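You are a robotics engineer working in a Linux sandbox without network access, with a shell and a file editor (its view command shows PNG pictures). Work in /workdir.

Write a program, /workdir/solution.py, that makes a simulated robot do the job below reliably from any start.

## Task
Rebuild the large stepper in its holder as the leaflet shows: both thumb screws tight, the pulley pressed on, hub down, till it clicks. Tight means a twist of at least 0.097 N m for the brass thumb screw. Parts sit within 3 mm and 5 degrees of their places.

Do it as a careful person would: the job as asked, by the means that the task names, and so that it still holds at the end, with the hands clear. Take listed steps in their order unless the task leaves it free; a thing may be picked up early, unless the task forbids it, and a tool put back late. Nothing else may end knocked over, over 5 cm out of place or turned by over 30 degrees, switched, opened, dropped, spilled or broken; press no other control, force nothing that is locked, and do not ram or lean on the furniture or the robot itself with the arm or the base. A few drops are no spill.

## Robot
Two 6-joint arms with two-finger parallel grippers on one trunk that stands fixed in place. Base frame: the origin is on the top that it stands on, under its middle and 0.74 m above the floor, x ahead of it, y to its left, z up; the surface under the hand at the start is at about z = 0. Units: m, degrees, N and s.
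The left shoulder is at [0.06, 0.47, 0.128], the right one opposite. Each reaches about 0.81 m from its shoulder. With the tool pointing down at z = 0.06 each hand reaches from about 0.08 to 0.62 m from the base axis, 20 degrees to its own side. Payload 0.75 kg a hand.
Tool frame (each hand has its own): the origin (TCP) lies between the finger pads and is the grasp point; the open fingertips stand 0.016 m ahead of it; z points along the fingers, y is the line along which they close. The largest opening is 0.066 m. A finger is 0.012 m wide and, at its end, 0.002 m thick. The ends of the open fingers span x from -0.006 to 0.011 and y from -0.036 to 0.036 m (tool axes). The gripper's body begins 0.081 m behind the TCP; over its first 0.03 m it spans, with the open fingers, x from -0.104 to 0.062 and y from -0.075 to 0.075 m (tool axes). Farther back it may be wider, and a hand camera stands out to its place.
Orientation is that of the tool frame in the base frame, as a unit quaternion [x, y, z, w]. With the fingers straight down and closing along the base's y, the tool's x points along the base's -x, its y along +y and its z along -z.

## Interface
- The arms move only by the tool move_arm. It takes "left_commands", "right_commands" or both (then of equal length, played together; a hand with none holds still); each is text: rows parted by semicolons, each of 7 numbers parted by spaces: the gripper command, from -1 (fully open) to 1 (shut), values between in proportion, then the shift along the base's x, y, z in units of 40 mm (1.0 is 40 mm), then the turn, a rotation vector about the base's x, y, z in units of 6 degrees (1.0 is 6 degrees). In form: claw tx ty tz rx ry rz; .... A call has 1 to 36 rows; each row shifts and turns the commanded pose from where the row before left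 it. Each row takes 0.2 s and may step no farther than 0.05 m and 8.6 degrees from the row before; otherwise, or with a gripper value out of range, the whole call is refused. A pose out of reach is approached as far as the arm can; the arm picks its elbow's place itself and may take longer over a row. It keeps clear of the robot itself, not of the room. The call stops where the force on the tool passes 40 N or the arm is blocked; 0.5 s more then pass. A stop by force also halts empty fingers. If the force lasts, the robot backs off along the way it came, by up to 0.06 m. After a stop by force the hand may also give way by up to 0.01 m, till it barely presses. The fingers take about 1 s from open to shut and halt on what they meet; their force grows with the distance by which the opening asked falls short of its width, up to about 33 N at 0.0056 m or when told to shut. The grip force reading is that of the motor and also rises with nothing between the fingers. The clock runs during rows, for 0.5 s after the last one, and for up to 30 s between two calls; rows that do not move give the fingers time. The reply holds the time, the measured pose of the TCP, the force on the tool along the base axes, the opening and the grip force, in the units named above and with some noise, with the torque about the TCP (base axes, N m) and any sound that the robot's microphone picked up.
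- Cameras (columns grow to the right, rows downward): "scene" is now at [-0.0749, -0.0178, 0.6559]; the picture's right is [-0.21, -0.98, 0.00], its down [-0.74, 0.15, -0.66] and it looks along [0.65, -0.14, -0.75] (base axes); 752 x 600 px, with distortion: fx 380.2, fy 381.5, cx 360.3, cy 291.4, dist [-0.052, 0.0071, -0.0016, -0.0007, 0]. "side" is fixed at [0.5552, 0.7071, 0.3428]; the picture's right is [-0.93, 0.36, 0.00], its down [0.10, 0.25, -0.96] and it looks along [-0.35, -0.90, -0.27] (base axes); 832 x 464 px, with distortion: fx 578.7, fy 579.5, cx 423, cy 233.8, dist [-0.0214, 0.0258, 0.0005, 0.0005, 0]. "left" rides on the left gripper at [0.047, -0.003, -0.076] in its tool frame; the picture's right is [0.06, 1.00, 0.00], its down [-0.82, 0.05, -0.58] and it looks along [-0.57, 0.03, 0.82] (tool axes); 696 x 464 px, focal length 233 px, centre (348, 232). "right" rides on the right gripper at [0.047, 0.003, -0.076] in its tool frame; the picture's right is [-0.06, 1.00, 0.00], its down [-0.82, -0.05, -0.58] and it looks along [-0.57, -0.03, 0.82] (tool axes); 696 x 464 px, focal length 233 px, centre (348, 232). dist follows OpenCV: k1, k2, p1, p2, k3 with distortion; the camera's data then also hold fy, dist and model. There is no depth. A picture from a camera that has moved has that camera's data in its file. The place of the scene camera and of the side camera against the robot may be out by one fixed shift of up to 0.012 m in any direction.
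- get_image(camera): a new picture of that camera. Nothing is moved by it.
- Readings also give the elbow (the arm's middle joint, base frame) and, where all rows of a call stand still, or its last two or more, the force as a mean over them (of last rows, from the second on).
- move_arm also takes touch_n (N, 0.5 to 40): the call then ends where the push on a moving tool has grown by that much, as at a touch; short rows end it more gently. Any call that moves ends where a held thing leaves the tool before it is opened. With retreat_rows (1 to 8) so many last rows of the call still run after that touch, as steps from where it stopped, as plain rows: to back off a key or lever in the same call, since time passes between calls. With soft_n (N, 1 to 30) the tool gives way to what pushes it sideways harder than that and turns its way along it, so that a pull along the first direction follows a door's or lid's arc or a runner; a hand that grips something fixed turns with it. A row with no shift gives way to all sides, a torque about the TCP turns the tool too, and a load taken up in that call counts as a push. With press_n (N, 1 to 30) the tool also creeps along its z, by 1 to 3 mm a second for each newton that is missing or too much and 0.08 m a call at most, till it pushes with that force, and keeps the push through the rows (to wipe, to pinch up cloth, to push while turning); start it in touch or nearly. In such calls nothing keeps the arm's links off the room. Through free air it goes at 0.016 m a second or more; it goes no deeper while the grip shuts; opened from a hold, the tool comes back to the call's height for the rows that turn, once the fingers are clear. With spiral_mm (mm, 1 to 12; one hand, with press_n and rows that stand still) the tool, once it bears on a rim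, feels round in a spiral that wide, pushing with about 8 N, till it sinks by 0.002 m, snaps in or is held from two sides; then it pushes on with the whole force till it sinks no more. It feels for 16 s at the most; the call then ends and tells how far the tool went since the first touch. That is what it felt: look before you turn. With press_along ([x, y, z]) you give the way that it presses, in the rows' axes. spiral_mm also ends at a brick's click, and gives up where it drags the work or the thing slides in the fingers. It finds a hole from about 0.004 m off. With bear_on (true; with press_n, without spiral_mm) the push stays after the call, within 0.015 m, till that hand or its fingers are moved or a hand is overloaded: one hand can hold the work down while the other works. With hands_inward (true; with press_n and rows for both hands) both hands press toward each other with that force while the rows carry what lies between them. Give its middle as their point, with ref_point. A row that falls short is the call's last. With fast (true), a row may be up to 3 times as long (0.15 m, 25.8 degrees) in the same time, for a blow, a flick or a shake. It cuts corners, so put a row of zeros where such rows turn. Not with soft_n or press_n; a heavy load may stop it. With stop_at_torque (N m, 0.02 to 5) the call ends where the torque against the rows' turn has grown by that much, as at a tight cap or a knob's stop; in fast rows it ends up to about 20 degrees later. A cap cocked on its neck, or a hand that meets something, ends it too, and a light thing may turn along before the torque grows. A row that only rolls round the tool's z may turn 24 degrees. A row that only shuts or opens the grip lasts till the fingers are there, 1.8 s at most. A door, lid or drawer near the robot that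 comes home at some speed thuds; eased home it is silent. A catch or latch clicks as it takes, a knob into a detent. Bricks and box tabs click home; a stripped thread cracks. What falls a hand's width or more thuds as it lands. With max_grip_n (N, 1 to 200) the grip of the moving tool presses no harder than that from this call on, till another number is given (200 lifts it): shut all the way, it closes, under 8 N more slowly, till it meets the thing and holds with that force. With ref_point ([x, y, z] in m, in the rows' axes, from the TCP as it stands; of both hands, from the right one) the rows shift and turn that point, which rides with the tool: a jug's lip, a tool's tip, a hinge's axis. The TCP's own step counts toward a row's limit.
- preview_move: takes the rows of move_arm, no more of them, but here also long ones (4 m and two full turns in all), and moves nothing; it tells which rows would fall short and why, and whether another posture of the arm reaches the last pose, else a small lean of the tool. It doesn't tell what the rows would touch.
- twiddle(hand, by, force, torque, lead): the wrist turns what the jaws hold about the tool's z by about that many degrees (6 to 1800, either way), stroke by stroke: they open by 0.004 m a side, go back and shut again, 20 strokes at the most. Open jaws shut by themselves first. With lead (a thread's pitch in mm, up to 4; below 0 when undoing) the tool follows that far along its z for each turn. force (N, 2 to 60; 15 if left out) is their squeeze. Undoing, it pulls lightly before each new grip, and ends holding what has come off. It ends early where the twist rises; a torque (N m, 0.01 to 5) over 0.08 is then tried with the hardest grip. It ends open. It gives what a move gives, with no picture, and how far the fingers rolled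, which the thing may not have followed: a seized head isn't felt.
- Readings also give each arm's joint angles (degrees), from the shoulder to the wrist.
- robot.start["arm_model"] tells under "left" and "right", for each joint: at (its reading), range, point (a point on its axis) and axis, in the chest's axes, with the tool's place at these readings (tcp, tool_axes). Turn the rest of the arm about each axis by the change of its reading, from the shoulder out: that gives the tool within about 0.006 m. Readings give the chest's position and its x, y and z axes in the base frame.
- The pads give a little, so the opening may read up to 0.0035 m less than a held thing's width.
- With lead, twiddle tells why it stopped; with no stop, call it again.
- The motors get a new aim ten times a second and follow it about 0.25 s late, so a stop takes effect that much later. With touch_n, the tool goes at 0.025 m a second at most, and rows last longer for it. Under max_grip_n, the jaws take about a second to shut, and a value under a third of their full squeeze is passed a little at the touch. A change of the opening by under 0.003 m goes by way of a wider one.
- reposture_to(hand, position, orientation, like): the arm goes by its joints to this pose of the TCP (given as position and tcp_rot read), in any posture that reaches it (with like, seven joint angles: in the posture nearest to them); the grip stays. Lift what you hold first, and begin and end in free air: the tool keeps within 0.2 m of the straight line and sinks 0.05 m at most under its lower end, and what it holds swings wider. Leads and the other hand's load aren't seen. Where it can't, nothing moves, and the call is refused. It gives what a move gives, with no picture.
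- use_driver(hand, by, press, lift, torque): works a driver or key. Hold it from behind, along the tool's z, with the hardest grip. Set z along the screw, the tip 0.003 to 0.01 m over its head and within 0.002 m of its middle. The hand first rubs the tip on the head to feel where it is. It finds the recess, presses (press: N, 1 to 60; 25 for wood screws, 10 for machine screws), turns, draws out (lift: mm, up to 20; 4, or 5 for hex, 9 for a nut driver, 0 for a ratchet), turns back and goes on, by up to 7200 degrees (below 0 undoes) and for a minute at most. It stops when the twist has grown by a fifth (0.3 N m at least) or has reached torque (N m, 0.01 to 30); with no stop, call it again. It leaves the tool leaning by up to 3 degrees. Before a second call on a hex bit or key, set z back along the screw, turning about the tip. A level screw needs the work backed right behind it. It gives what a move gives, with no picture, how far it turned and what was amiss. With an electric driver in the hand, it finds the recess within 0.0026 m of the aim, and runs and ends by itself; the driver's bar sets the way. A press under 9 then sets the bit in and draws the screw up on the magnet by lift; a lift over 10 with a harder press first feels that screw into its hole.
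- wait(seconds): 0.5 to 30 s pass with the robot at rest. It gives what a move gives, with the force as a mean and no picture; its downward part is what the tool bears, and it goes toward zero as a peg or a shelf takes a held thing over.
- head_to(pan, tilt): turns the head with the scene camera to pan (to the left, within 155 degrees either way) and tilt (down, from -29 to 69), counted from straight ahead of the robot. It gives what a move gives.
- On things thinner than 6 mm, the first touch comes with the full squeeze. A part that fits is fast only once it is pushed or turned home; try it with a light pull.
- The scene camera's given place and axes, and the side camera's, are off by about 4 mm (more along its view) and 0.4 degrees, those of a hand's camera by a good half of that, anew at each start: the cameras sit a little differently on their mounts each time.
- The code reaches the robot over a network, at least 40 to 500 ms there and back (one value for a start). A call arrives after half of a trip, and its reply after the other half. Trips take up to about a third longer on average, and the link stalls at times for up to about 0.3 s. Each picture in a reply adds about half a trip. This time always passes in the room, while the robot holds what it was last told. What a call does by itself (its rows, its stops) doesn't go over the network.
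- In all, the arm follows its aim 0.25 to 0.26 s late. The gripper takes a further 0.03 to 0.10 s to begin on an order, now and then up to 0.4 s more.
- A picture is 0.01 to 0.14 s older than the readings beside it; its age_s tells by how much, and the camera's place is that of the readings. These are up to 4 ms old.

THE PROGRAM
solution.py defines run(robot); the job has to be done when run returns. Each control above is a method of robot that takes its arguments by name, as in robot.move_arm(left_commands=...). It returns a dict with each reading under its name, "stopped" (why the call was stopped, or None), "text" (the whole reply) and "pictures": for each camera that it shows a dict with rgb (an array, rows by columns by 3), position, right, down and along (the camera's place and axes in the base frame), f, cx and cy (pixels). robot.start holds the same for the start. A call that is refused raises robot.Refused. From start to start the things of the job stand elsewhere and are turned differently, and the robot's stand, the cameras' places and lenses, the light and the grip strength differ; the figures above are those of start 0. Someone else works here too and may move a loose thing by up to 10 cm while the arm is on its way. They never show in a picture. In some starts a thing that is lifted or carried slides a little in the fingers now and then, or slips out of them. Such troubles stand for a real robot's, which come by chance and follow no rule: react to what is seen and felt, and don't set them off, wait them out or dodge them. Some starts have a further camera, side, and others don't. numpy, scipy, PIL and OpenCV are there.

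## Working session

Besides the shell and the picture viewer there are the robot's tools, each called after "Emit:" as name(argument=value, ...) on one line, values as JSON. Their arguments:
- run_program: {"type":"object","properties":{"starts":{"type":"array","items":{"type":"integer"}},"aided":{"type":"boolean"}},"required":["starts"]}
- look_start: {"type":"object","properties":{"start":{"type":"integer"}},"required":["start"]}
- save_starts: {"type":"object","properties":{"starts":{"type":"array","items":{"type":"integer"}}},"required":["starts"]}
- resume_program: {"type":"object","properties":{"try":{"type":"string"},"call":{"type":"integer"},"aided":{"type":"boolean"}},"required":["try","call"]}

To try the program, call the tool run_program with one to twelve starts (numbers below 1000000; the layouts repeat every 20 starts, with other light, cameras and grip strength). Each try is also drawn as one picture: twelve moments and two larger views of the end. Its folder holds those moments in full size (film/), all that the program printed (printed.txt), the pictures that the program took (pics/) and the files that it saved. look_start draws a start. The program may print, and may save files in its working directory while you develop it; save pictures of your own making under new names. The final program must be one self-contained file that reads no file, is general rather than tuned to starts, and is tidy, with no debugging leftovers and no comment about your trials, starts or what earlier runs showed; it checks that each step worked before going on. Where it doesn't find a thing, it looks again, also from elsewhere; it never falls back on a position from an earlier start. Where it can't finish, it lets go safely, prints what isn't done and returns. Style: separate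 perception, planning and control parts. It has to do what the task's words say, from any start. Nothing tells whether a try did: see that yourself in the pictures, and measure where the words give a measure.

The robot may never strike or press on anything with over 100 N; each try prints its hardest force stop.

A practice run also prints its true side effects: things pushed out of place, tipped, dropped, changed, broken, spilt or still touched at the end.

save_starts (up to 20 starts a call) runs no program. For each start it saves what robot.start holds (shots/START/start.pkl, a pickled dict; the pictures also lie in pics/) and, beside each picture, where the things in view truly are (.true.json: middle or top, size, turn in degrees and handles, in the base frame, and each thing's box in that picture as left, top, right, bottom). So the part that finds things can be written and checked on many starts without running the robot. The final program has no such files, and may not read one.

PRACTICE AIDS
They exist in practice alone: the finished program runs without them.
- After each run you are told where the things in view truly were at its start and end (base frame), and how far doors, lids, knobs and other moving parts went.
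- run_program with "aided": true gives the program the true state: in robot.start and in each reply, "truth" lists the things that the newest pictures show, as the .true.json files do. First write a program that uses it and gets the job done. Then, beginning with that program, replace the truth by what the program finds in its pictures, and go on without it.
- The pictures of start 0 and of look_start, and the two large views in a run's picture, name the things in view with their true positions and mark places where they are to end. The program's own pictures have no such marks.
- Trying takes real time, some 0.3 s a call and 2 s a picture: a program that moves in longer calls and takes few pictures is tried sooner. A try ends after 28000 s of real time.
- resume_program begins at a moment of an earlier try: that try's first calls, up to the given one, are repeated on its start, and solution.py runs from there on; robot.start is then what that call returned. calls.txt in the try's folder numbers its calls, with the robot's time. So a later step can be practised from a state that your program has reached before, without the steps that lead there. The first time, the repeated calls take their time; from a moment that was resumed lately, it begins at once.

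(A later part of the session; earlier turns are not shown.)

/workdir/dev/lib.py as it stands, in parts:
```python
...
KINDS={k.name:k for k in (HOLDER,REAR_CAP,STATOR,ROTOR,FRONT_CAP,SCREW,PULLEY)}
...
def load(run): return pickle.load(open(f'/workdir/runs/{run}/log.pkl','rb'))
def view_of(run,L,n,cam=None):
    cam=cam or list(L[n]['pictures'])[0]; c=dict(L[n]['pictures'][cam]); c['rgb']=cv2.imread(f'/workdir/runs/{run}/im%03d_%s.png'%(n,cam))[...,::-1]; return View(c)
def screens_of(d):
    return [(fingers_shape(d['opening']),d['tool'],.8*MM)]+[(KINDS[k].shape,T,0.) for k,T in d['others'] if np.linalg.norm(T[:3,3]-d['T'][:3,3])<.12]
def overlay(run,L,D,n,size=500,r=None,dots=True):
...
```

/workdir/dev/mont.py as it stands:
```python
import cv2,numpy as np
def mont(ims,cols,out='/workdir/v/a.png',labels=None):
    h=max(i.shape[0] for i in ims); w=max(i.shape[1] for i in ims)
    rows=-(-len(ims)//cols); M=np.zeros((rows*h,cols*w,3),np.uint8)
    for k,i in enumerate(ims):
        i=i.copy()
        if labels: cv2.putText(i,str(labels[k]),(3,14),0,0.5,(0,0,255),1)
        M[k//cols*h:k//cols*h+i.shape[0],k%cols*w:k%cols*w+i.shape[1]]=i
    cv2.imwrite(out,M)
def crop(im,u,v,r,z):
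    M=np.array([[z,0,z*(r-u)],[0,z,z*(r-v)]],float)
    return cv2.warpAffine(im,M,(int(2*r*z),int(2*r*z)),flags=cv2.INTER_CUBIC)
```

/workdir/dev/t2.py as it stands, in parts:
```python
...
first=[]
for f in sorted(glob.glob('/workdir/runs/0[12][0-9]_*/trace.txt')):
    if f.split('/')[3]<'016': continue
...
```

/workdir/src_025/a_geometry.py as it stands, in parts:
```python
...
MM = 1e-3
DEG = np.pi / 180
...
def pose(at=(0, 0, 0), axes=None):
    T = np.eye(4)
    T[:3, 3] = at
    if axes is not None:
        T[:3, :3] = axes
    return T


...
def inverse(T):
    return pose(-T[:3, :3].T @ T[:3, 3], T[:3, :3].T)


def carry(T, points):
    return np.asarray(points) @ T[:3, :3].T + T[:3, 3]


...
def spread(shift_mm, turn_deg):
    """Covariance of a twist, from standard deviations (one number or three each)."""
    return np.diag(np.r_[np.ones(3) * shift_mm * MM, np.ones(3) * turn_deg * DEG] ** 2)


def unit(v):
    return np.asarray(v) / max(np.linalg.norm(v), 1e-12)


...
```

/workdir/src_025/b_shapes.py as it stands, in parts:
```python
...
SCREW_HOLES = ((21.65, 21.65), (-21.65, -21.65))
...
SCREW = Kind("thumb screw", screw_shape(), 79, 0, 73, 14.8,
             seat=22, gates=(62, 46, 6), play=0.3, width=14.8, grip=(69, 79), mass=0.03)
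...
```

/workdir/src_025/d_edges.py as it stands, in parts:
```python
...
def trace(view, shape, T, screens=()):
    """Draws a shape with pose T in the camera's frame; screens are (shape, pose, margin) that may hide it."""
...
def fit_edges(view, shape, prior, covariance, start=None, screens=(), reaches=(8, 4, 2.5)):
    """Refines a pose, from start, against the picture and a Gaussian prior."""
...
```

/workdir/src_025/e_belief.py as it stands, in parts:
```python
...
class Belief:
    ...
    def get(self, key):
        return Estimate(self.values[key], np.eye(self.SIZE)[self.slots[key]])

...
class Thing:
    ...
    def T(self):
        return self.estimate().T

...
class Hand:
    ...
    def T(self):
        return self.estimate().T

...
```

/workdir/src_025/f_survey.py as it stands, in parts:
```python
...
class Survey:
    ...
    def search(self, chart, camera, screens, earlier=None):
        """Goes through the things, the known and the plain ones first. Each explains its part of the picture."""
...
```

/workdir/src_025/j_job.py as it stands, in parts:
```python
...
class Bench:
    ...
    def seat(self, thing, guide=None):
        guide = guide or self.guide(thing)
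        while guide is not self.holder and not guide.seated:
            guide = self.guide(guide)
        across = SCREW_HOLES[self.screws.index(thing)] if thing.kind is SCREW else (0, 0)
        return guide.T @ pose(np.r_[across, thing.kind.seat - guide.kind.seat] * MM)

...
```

```bash
cd /workdir && sed -n 876,908p runs/025_start607/trace.txt | cut -c1-150; sed -n 1160,1184p runs/025_start607/trace.txt | cut -c1-150;  cd dev; cat > t1.py <<'E'
from lib import *
run='025_start607'; L,D=load(run)
ims=[overlay(run,L,D,n,size=500,r=110,dots=d) for d in (False,True) for n in (430,432,486) ]
mont(ims,3)
E
python t1.py
```

```text
[426  726] == set_in ['pulley']
[427  732]  move r pos [424.3  50.4 148.2] lag [ 0.   -0.53 -0.33 -0.17  0.03  0.89] F [1.1 2.2 2.3] open 20.7
[427  732]   miss r step 2 free 1 rad 1.9 tan 3.4 z 3.6 turn 0.89
[428  732]    r pulley        sup 0.78 vis  73 sur 1.1 ok  d[-0.2 -0.  -0.2 -0.1  0.4  0. ] seat[ 2.9  0.7 40.3 -0.7 -0.4  0. ]
[428  732]    r thumb screw   sup 0.82 vis  36 sur 0.3 ok  d[-0.2 -0.3 -0.   0.  -0.   0. ] seat[-0.3 -0.4 -0.5  0.2  0.1 -0. ]
[428  732]    r thumb screw   sup 0.77 vis  39 sur 0.5 ok  d[ 0.2 -0.   0.1 -0.1 -0.1 -0.1] seat[ 0.4 -0.1  0.   0.1  0.  -0. ]
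[428  732]    r front end cap sup 0.74 vis 109 sur 1.9 ok  d[-0.2  0.7  0.3  0.4  0.  -0.3] seat[-0.2  0.6  0.4  0.4 -0.1 -0.8]
[428  732]    r rotor         sup 0.64 vis  37 sur 0.5 ok  d[-0.   0.  -0.  -0.1  0.   0. ] seat[-0.1  0.  -0.4 -0.   0.1 -0. ]
[428  732]    r stator        sup 0.91 vis  36 sur 1.2 ok  d[-0.2 -0.2 -0.  -0.2  0.1 -1.2] seat[-0.   0.1 -0.1 -0.3 -0.1 -1. ]
[428  732]    r rear end cap  sup 0.89 vis   4 sur 0.3 BAD d[ 0.   0.1  0.   0.  -0.   0.1] seat[ 0.1 -0.  -0.  -0.1 -0.1  0.3]
[428  732]    r holder        sup 0.84 vis  24 sur 0.6 ok  d[ 0.1 -0.1  0.  -0.   0.   0.3]
[429  735]  move r pos [425.3  47.3 134.5] lag [ 0.24 -0.22 -0.84  0.26  0.35  0.11] F [1.9 0.9 3. ] open 20.7
[429  735]   miss r step 1 free 1 rad 0.4 tan -0.2 z 3.4 turn 0.64
[430  735]    r pulley        sup 0.80 vis  73 sur 0.6 ok  d[ 0.2 -0.  -0.1  0.  -0.   0. ] seat[ 0.3 -0.7 25.1 -0.  -0.5 -0. ]
[430  735]    r thumb screw   sup 0.82 vis  38 sur 0.5 ok  d[-0.   0.  -0.2 -0.  -0.   0. ] seat[-0.1 -0.1 -0.5  0.2  0.1  0. ]
[430  735]    r thumb screw   sup 0.82 vis  37 sur 0.3 ok  d[ 0.1 -0.1 -0.  -0.1 -0.1 -0. ] seat[ 0.3 -0.1 -0.2  0.1  0.   0. ]
[430  735]    r front end cap sup 0.77 vis 110 sur 1.8 ok  d[-0.1  0.5  0.1  0.2 -0.1 -0.2] seat[-0.1  0.3  0.1  0.2 -0.2  0.1]
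[430  735]    r rotor         sup 0.68 vis  32 sur 0.7 ok  d[ 0.   0.1 -0.1 -0.  -0.  -0. ] seat[-0.1  0.  -0.5  0.   0.  -0. ]
[430  735]    r stator        sup 0.92 vis  51 sur 1.0 ok  d[-0.3 -0.1 -0.  -0.1  0.2 -0. ] seat[-0.1  0.2 -0.1 -0.2  0.  -0.7]
[430  735]    r rear end cap  sup 0.82 vis  12 sur 0.5 BAD d[-0.   0.1  0.   0.  -0.  -0.4] seat[-0.1  0.  -0.  -0.1 -0.1 -0.3]
[430  735]    r holder        sup 0.79 vis  40 sur 0.9 ok  d[ 0.2 -0.2 -0.1  0.   0.   0.2]
[431  738]  move r pos [425.4  48.5 126. ] lag [ 0.24 -0.33  0.31  0.08 -0.42  0.19] F [-2.2 -3.5  5.5] open 20.7
[431  738]   miss r step 1 free 0 rad 1.6 tan 0.4 z 5.7 turn 0.45
[432  738]    r pulley        sup 0.79 vis  73 sur 0.4 ok  d[ 0.1  0.  -0.1  0.  -0.  -0. ] seat[ 1.6 -0.7 17.9  0.2 -0.6 -0. ]
[432  738]    r thumb screw   sup 0.81 vis  44 sur 0.8 ok  d[ 0.3 -0.4  0.1 -0.   0.   0.6] seat[ 0.2 -0.5  0.   0.2  0.1  0. ]
[432  738]    r thumb screw   sup 0.83 vis  42 sur 0.8 ok  d[ 0.5 -0.4  0.1 -0.  -0.  -0.6] seat[ 0.6 -0.4 -0.   0.2  0.  -0. ]
[432  738]    r front end cap sup 0.75 vis 108 sur 1.7 ok  d[-0.1  0.5  0.2  0.1 -0.1  0. ] seat[-0.1  0.2  0.2  0.1 -0.2  0.3]
[432  738]    r rotor         sup 0.70 vis  24 sur 0.7 ok  d[ 0.1  0.1 -0.  -0.1  0.1 -0. ] seat[-0.   0.  -0.4  0.   0.1 -0. ]
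[432  738]    r stator        sup 0.93 vis  52 sur 0.8 ok  d[-0.1 -0.1 -0.  -0.1  0.1  0.1] seat[ 0.   0.2 -0.1 -0.1 -0.  -0.7]
[432  738]    r rear end cap  sup 0.93 vis   8 sur 0.3 BAD d[ 0.   0.   0.   0.  -0.   0.1] seat[-0.2  0.2 -0.  -0.1 -0.1  0.2]
[432  738]    r holder        sup 0.81 vis  49 sur 0.6 ok  d[ 0.  -0.1 -0.1  0.1  0.   0.1]
[432  738] LOWER pulley to [-0.1 -0.  12.5] got [ 1.4 -0.7 17.8  0.2 -0.6 -0. ]
[433  740]  move r pos [423.9  46.2 127.8] lag [ 0.25 -2.22 -0.8   0.11 -0.57 -0.19] F [ 0.2  0.6 -4.7] open 20.7
[483  813]  move r pos [426.   50.  108.4] lag [ 0.14 -1.28 -0.54 -0.22 -0.3   0.31] F [ 0.3  0.7 -0.3] open 20.7
[483  813]   miss r step 0 free 1 rad 0.2 tan 0.7 z 0.8 turn 0.12
[485  817]  move r pos [427.   50.1 141.1] lag [ 0.26 -2.43 -0.83 -0.15 -0.3   0.03] F [-0.2  0.1 -3.9] open 30.8
[485  817]   miss r step 1 free 1 rad 0.4 tan -0.6 z -3.4 turn 0.37
[486  817]    r pulley        sup 0.76 vis  85 sur 0.7 ok  d[-0.4 -0.2 -0.4  0.1 -0.2  0. ] seat[ 1.8 -1.7 -0.4 -1.  -0.7 -0. ]
[486  817]    r thumb screw   sup 0.80 vis  42 sur 0.7 ok  d[ 0.3 -0.3 -0.1  0.1  0.   0.5] seat[ 0.1 -0.7 -0.1  0.3  0.3  0. ]
[486  817]    r thumb screw   sup 0.87 vis  36 sur 0.6 ok  d[ 0.4 -0.3  0.  -0.  -0.  -0.4] seat[ 0.8 -0.7 -0.1  0.  -0.2 -0. ]
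[486  817]    r front end cap sup 0.78 vis  81 sur 1.0 ok  d[-0.2  0.3  0.2 -0.  -0.1 -0. ] seat[-0.1  0.2  0.4  0.  -0.3  0.1]
[486  817]    r stator        sup 0.93 vis  38 sur 0.5 ok  d[-0.1 -0.1 -0.  -0.1  0.1 -0. ] seat[ 0.   0.2 -0.1 -0.2 -0.  -0.1]
[486  817]    r rear end cap  sup 0.65 vis   7 sur 0.6 BAD d[-0.   0.2  0.   0.1  0.   0.1] seat[-0.3  0.5 -0.  -0.1 -0.  -0.6]
[486  817]    r holder        sup 0.83 vis  27 sur 0.4 ok  d[0.1 0.1 0.  0.  0.  0.1]
[486  817] SETTLE pulley [ 1.9 -1.6 -0.3 -1.  -0.7 -0. ]
[486  817] == finish ['holder']
[487  822]  move r pos [ 330.9 -300.5  250.9] lag [-0.11 -1.41  0.05  0.23  0.13 -0.01] F [5.3 4.2 2.1] open 30.8
[487  822]   miss r step 2 free 1 rad 0.6 tan -0.9 z 0.7 turn 0.43
[487  822] == check_motor []
[488  826]  move l pos [422.4  95.4 196.8] lag [ 0.02 -0.45 -1.07 -0.52 -0.06  0.05] F [-7.3  7.2 -3.1] open 66.1
[488  826]   miss l step 2 free 1 rad -0.8 tan -0.8 z -1.6 turn 0.35
[489  826]    l holder        sup 0.85 vis  96 sur 0.8 ok  d[-0.5 -0.7 -0.5 -0.1 -0.   0. ]
[489  826]    l rear end cap  sup 0.90 vis  27 sur 1.8 ok  d[ 0.5  0.1 -0.1 -0.   0.1 -0. ] seat[ 0.3  0.4 -0.2 -0.2  0.1 -0.7]
[489  826]    l stator        sup 0.87 vis  57 sur 0.9 ok  d[ 0.1  0.  -0.1  0.1  0.1  0.1] seat[ 0.2  0.3 -0.2 -0.1 -0.  -0. ]
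[489  826]    l front end cap sup 0.84 vis  93 sur 1.3 ok  d[ 0.2 -0.2 -0.   0.2  0.   0.2] seat[ 0.1 -0.2  0.2  0.2 -0.3  0.3]
[489  826]    l thumb screw   sup 0.93 vis  26 sur 0.5 ok  d[-0.  -0.   0.   0.1 -0.  -0. ] seat[ 0.4 -0.4 -0.1  0.1 -0.2 -0. ]
[489  826]    l thumb screw   sup 0.83 vis  17 sur 0.6 ok  d[-0.1  0.1  0.  -0.1 -0.  -0.1] seat[-0.3 -0.3  0.   0.1  0.2  0. ]
[489  826]    l pulley        sup 0.72 vis  57 sur 1.9 ok  d[-0.3 -0.2  0.3  0.  -0.  -0. ] seat[-0.2 -0.2  0.3  0.  -0.1 -0. ]
```

View /workdir/v/a.png

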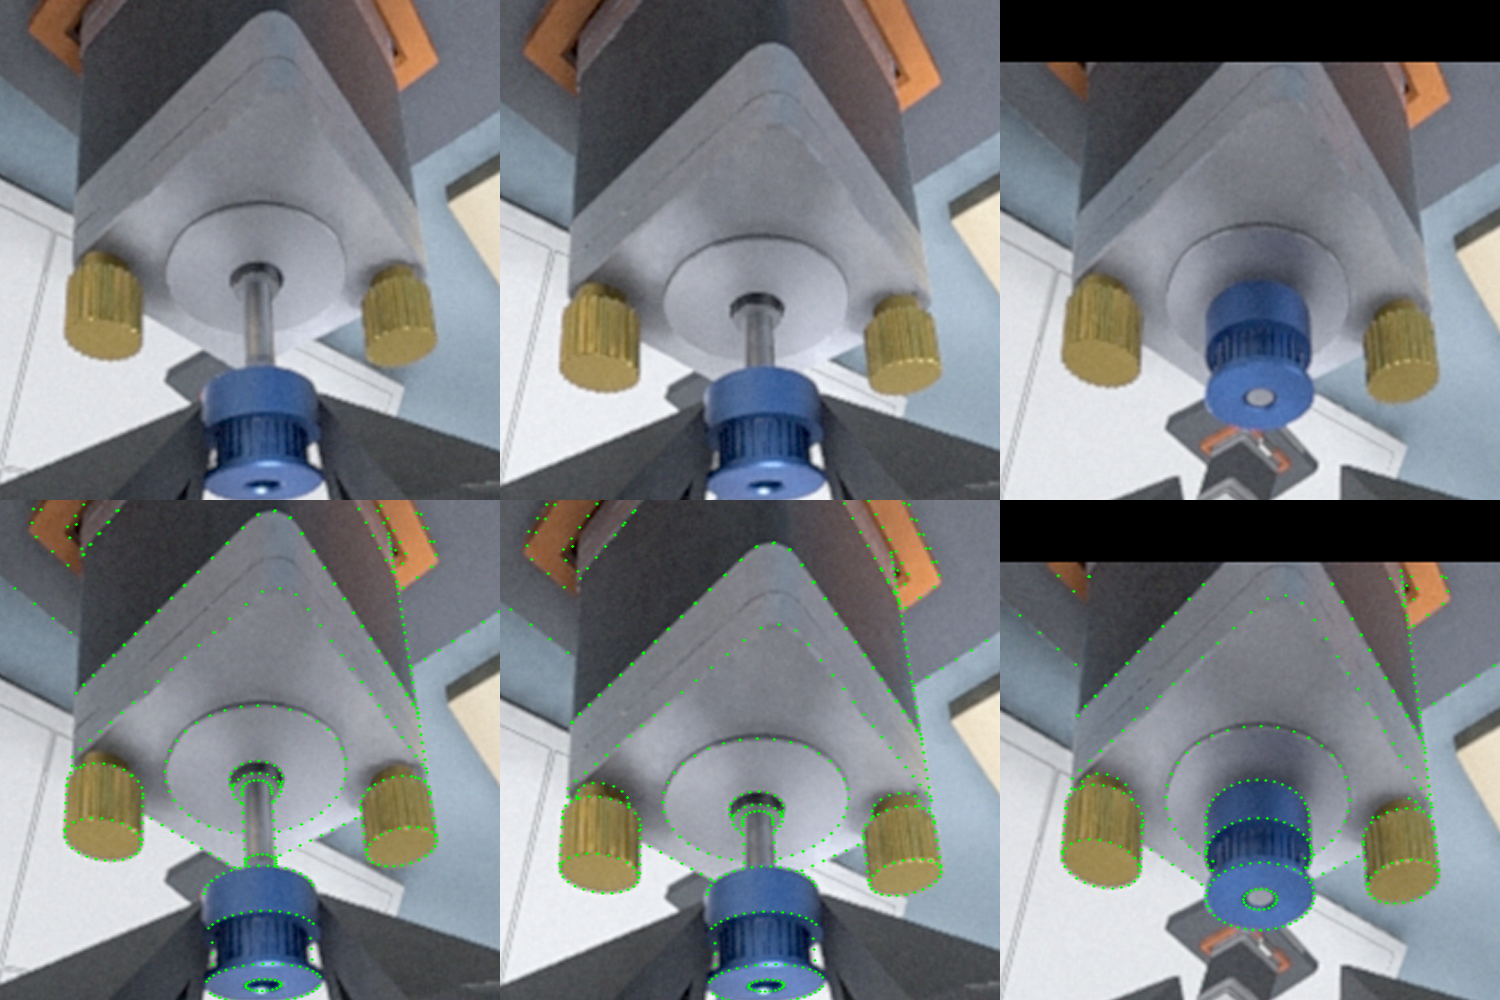

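```bash
cd /workdir/dev; cat > t1.py <<'E'
from lib import *
import re,os
rows=[]
for f in sorted(glob.glob('/workdir/runs/0[12][0-9]_*/trace.txt')):
    run=f.split('/')[3]
    if run<'017' or not os.path.exists(f.replace('trace.txt','log.pkl')): continue
    ls=[l for l in open(f)]; low=[l for l in ls if 'LOWER pulley' in l]
    if not any('SETTLE pulley' in l for l in ls): continue
    L,D=load(run); n=int(low[-1][1:].split()[0]); off=np.array([float(x) for x in low[-1].split('got [')[1].split(']')[0].split()])
    ds={d['kind']:d for d in D if d.get('n')==n and 'kind' in d}; p=ds['pulley']; seat=dict(p['others'])['rotor']@pose(Z*66.5*MM)
    sight=unit(seat[:3,:3].T@carry(p['T'],Z*.01)); e=off[:3]
    # error = a*sight + b*z
    h=np.linalg.norm(sight[:2]); a=e[:2]@sight[:2]/h/h; side=np.cross(sight,Z)@e/h
    pecks=sum(' 12.5]' in l or ' 12.4]' in l for l in low)
    print(run,'elev %2.0f dist %3.0f | depth %+.1f side %+.1f z %+.1f resid z %+.1f pecks %d'%(np.arcsin(-sight[2])/DEG,np.linalg.norm(p['T'][:3,3])/MM,a,side,e[2],e[2]-a*sight[2],pecks)); rows.append((np.arcsin(-sight[2])/DEG,a,side,e[2]-a*sight[2],pecks))
r=np.array(rows); print(r.mean(0),r.std(0))
E
python t1.py
```

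```text
017_start301 elev 61 dist 103 | depth +2.5 side -0.4 z -0.8 resid z +1.4 pecks 1
019_start403 elev 42 dist 103 | depth +1.0 side -0.1 z -0.2 resid z +0.4 pecks 1
019_start405 elev 55 dist 100 | depth +2.9 side +0.1 z -0.5 resid z +1.9 pecks 1
019_start407 elev 23 dist 102 | depth +2.7 side +0.5 z +0.2 resid z +1.3 pecks 11
019_start409 elev 52 dist 104 | depth +1.9 side -0.6 z -1.3 resid z +0.2 pecks 1
019_start410 elev 51 dist 107 | depth +1.7 side +0.1 z -1.2 resid z +0.1 pecks 2
019_start411 elev 53 dist 104 | depth +2.2 side +0.0 z -0.6 resid z +1.1 pecks 1
019_start413 elev 61 dist 106 | depth +1.9 side -0.4 z -0.5 resid z +1.2 pecks 1
019_start415 elev 41 dist 103 | depth +1.9 side +0.1 z -1.0 resid z +0.3 pecks 1
019_start416 elev 41 dist 102 | depth +1.4 side -0.2 z +0.5 resid z +1.4 pecks 1
019_start418 elev 42 dist 104 | depth +2.5 side +0.1 z -0.5 resid z +1.1 pecks 1
024_start502 elev 41 dist 101 | depth +2.5 side -0.0 z -0.7 resid z +1.0 pecks 1
024_start504 elev 53 dist 108 | depth +2.8 side -0.2 z -0.5 resid z +1.7 pecks 1
024_start506 elev 41 dist 103 | depth +3.2 side -0.1 z -0.8 resid z +1.3 pecks 1
024_start512 elev 52 dist 105 | depth +2.0 side -0.2 z -0.8 resid z +0.8 pecks 1
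024_start513 elev 65 dist 105 | depth +1.6 side -0.2 z -1.3 resid z +0.1 pecks 1
024_start516 elev 40 dist 108 | depth +1.8 side -0.1 z +0.1 resid z +1.2 pecks 1
025_start600 elev 40 dist 109 | depth +2.4 side +0.1 z -0.5 resid z +1.0 pecks 1
025_start601 elev 64 dist 103 | depth +1.2 side -0.2 z -0.1 resid z +1.0 pecks 1
025_start602 elev 42 dist 102 | depth +1.4 side +0.4 z -0.7 resid z +0.3 pecks 1
025_start603 elev 42 dist 102 | depth +2.7 side +0.4 z -0.8 resid z +1.0 pecks 2
025_start604 elev 52 dist 101 | depth +2.8 side -0.0 z -0.5 resid z +1.7 pecks 1
025_start605 elev 54 dist 107 | depth +2.1 side +0.1 z -0.5 resid z +1.2 pecks 1
025_start606 elev 40 dist 105 | depth +1.7 side -0.0 z -0.3 resid z +0.8 pecks 1
025_start607 elev 23 dist 109 | depth +2.9 side -0.1 z +0.0 resid z +1.1 pecks 9
025_start608 elev 40 dist 106 | depth +2.7 side -0.0 z -0.6 resid z +1.2 pecks 1
025_start609 elev 51 dist 102 | depth +2.6 side -0.1 z -1.1 resid z +0.9 pecks 1
025_start610 elev 51 dist 105 | depth +2.4 side +0.1 z -0.8 resid z +1.1 pecks 1
025_start611 elev 50 dist 107 | depth +1.9 side -0.0 z -0.7 resid z +0.7 pecks 1
[47.02  2.18 -0.04  0.99  1.69] [9.96 0.57 0.23 0.46 2.29]
```

```bash
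cd /workdir/dev; cat > bias.py <<'E'
from lib import *
import re,os
GUIDE={'rear end cap':'holder','stator':'rear end cap','rotor':'stator','front end cap':'stator','pulley':'front end cap','thumb screw':'front end cap'}
rows={}
for f in sorted(glob.glob('/workdir/runs/0[12][0-9]_*/trace.txt')):
    run=f.split('/')[3]
    if run<'019' or run[:3] in('020','021','022','023') or not os.path.exists(f.replace('trace.txt','log.pkl')): continue
    L,D=load(run); last={}; ns=[]
    for l in open(f):
        m=re.search(r'\[\s*(\d+).*(LOWER|SETTLE) (.*?) (to|\[)',l)
        if m and m[2]=='LOWER': last[m[3]]=int(m[1])
        elif m and m[3] in last: ns.append((m[3],last.pop(m[3])))
    for k,n in ns:
        if sys.argv[1:] and not any(a in k for a in sys.argv[1:]): continue
        kind=KINDS[k]; p=next(d for d in D if d.get('n')==n and d.get('kind')==k); v=view_of(run,L,n)
        G=dict(p['others'])[GUIDE[k]]; seat=G@pose(Z*(kind.seat-KINDS[GUIDE[k]].seat)*MM)
        if kind is SCREW: seat=min((seat@pose(np.r_[h,4.5]*MM) for h in SCREW_HOLES),key=lambda T:np.linalg.norm((T-p['T'])[:3,3]))
        fit=fit_edges(v,kind.shape,p['T'],spread(4,0.3),screens=screens_of(p),reaches=(3,2.5,2.5))
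        c=Z*kind.waist*MM; e=(carry(inverse(seat)@fit.T,c)-c)/MM; sight=unit(seat[:3,:3].T@carry(fit.T,c)); h=np.linalg.norm(sight[:2]); al=sight*[1,1,0]/h
        rows.setdefault(k,[]).append((h,e@al,e[2],np.cross(al,Z)@e,np.linalg.norm(carry(fit.T,c))/MM,fit.support,sight[2]))
for k,r in rows.items():
    r=np.array(r); a=(r[:,0]@r[:,1])/(r[:,0]@r[:,0]); dz=r[:,2]-a*r[:,6]
    print('%-14s n %d depth bias %+.2f (%.1f%%) along-resid sd %.2f z %+.2f±%.2f side %+.2f±%.2f sup %.3f'%(k,len(r),a,100*a/r[:,4].mean(),np.std(r[:,1]-a*r[:,0]),dz.mean(),dz.std(),r[:,3].mean(),r[:,3].std(),r[:,5].mean()))
E
python bias.py
```

```text
rear end cap   n 31 depth bias -0.79 (-0.8%) along-resid sd 0.29 z -0.18±0.34 side +0.08±0.30 sup 0.821
stator         n 34 depth bias +0.32 (0.3%) along-resid sd 0.58 z +0.64±0.40 side +0.09±0.48 sup 0.825
rotor          n 32 depth bias +0.93 (0.7%) along-resid sd 0.52 z +0.96±0.81 side -0.01±0.33 sup 0.657
front end cap  n 32 depth bias +0.43 (0.4%) along-resid sd 0.47 z +0.65±0.48 side -0.04±0.40 sup 0.833
thumb screw    n 61 depth bias +1.33 (1.3%) along-resid sd 0.56 z +0.74±0.43 side -0.22±0.41 sup 0.851
pulley         n 28 depth bias +1.77 (1.8%) along-resid sd 0.46 z +0.81±0.34 side +0.04±0.25 sup 0.808
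```

```bash
cd /workdir && ls && wc -l src/*.py
```

```text
build.py
dev
pics
runs
shots
solution.py
src
src_023
src_025
start0
trace.txt
v
   113 src/a_geometry.py
   288 src/b_shapes.py
    48 src/c_kinematics.py
   205 src/d_edges.py
   192 src/e_belief.py
   197 src/f_eyes.py
   271 src/f_survey.py
   294 src/g_planning.py
   177 src/h_control.py
   582 src/j_job.py
  2367 total
```

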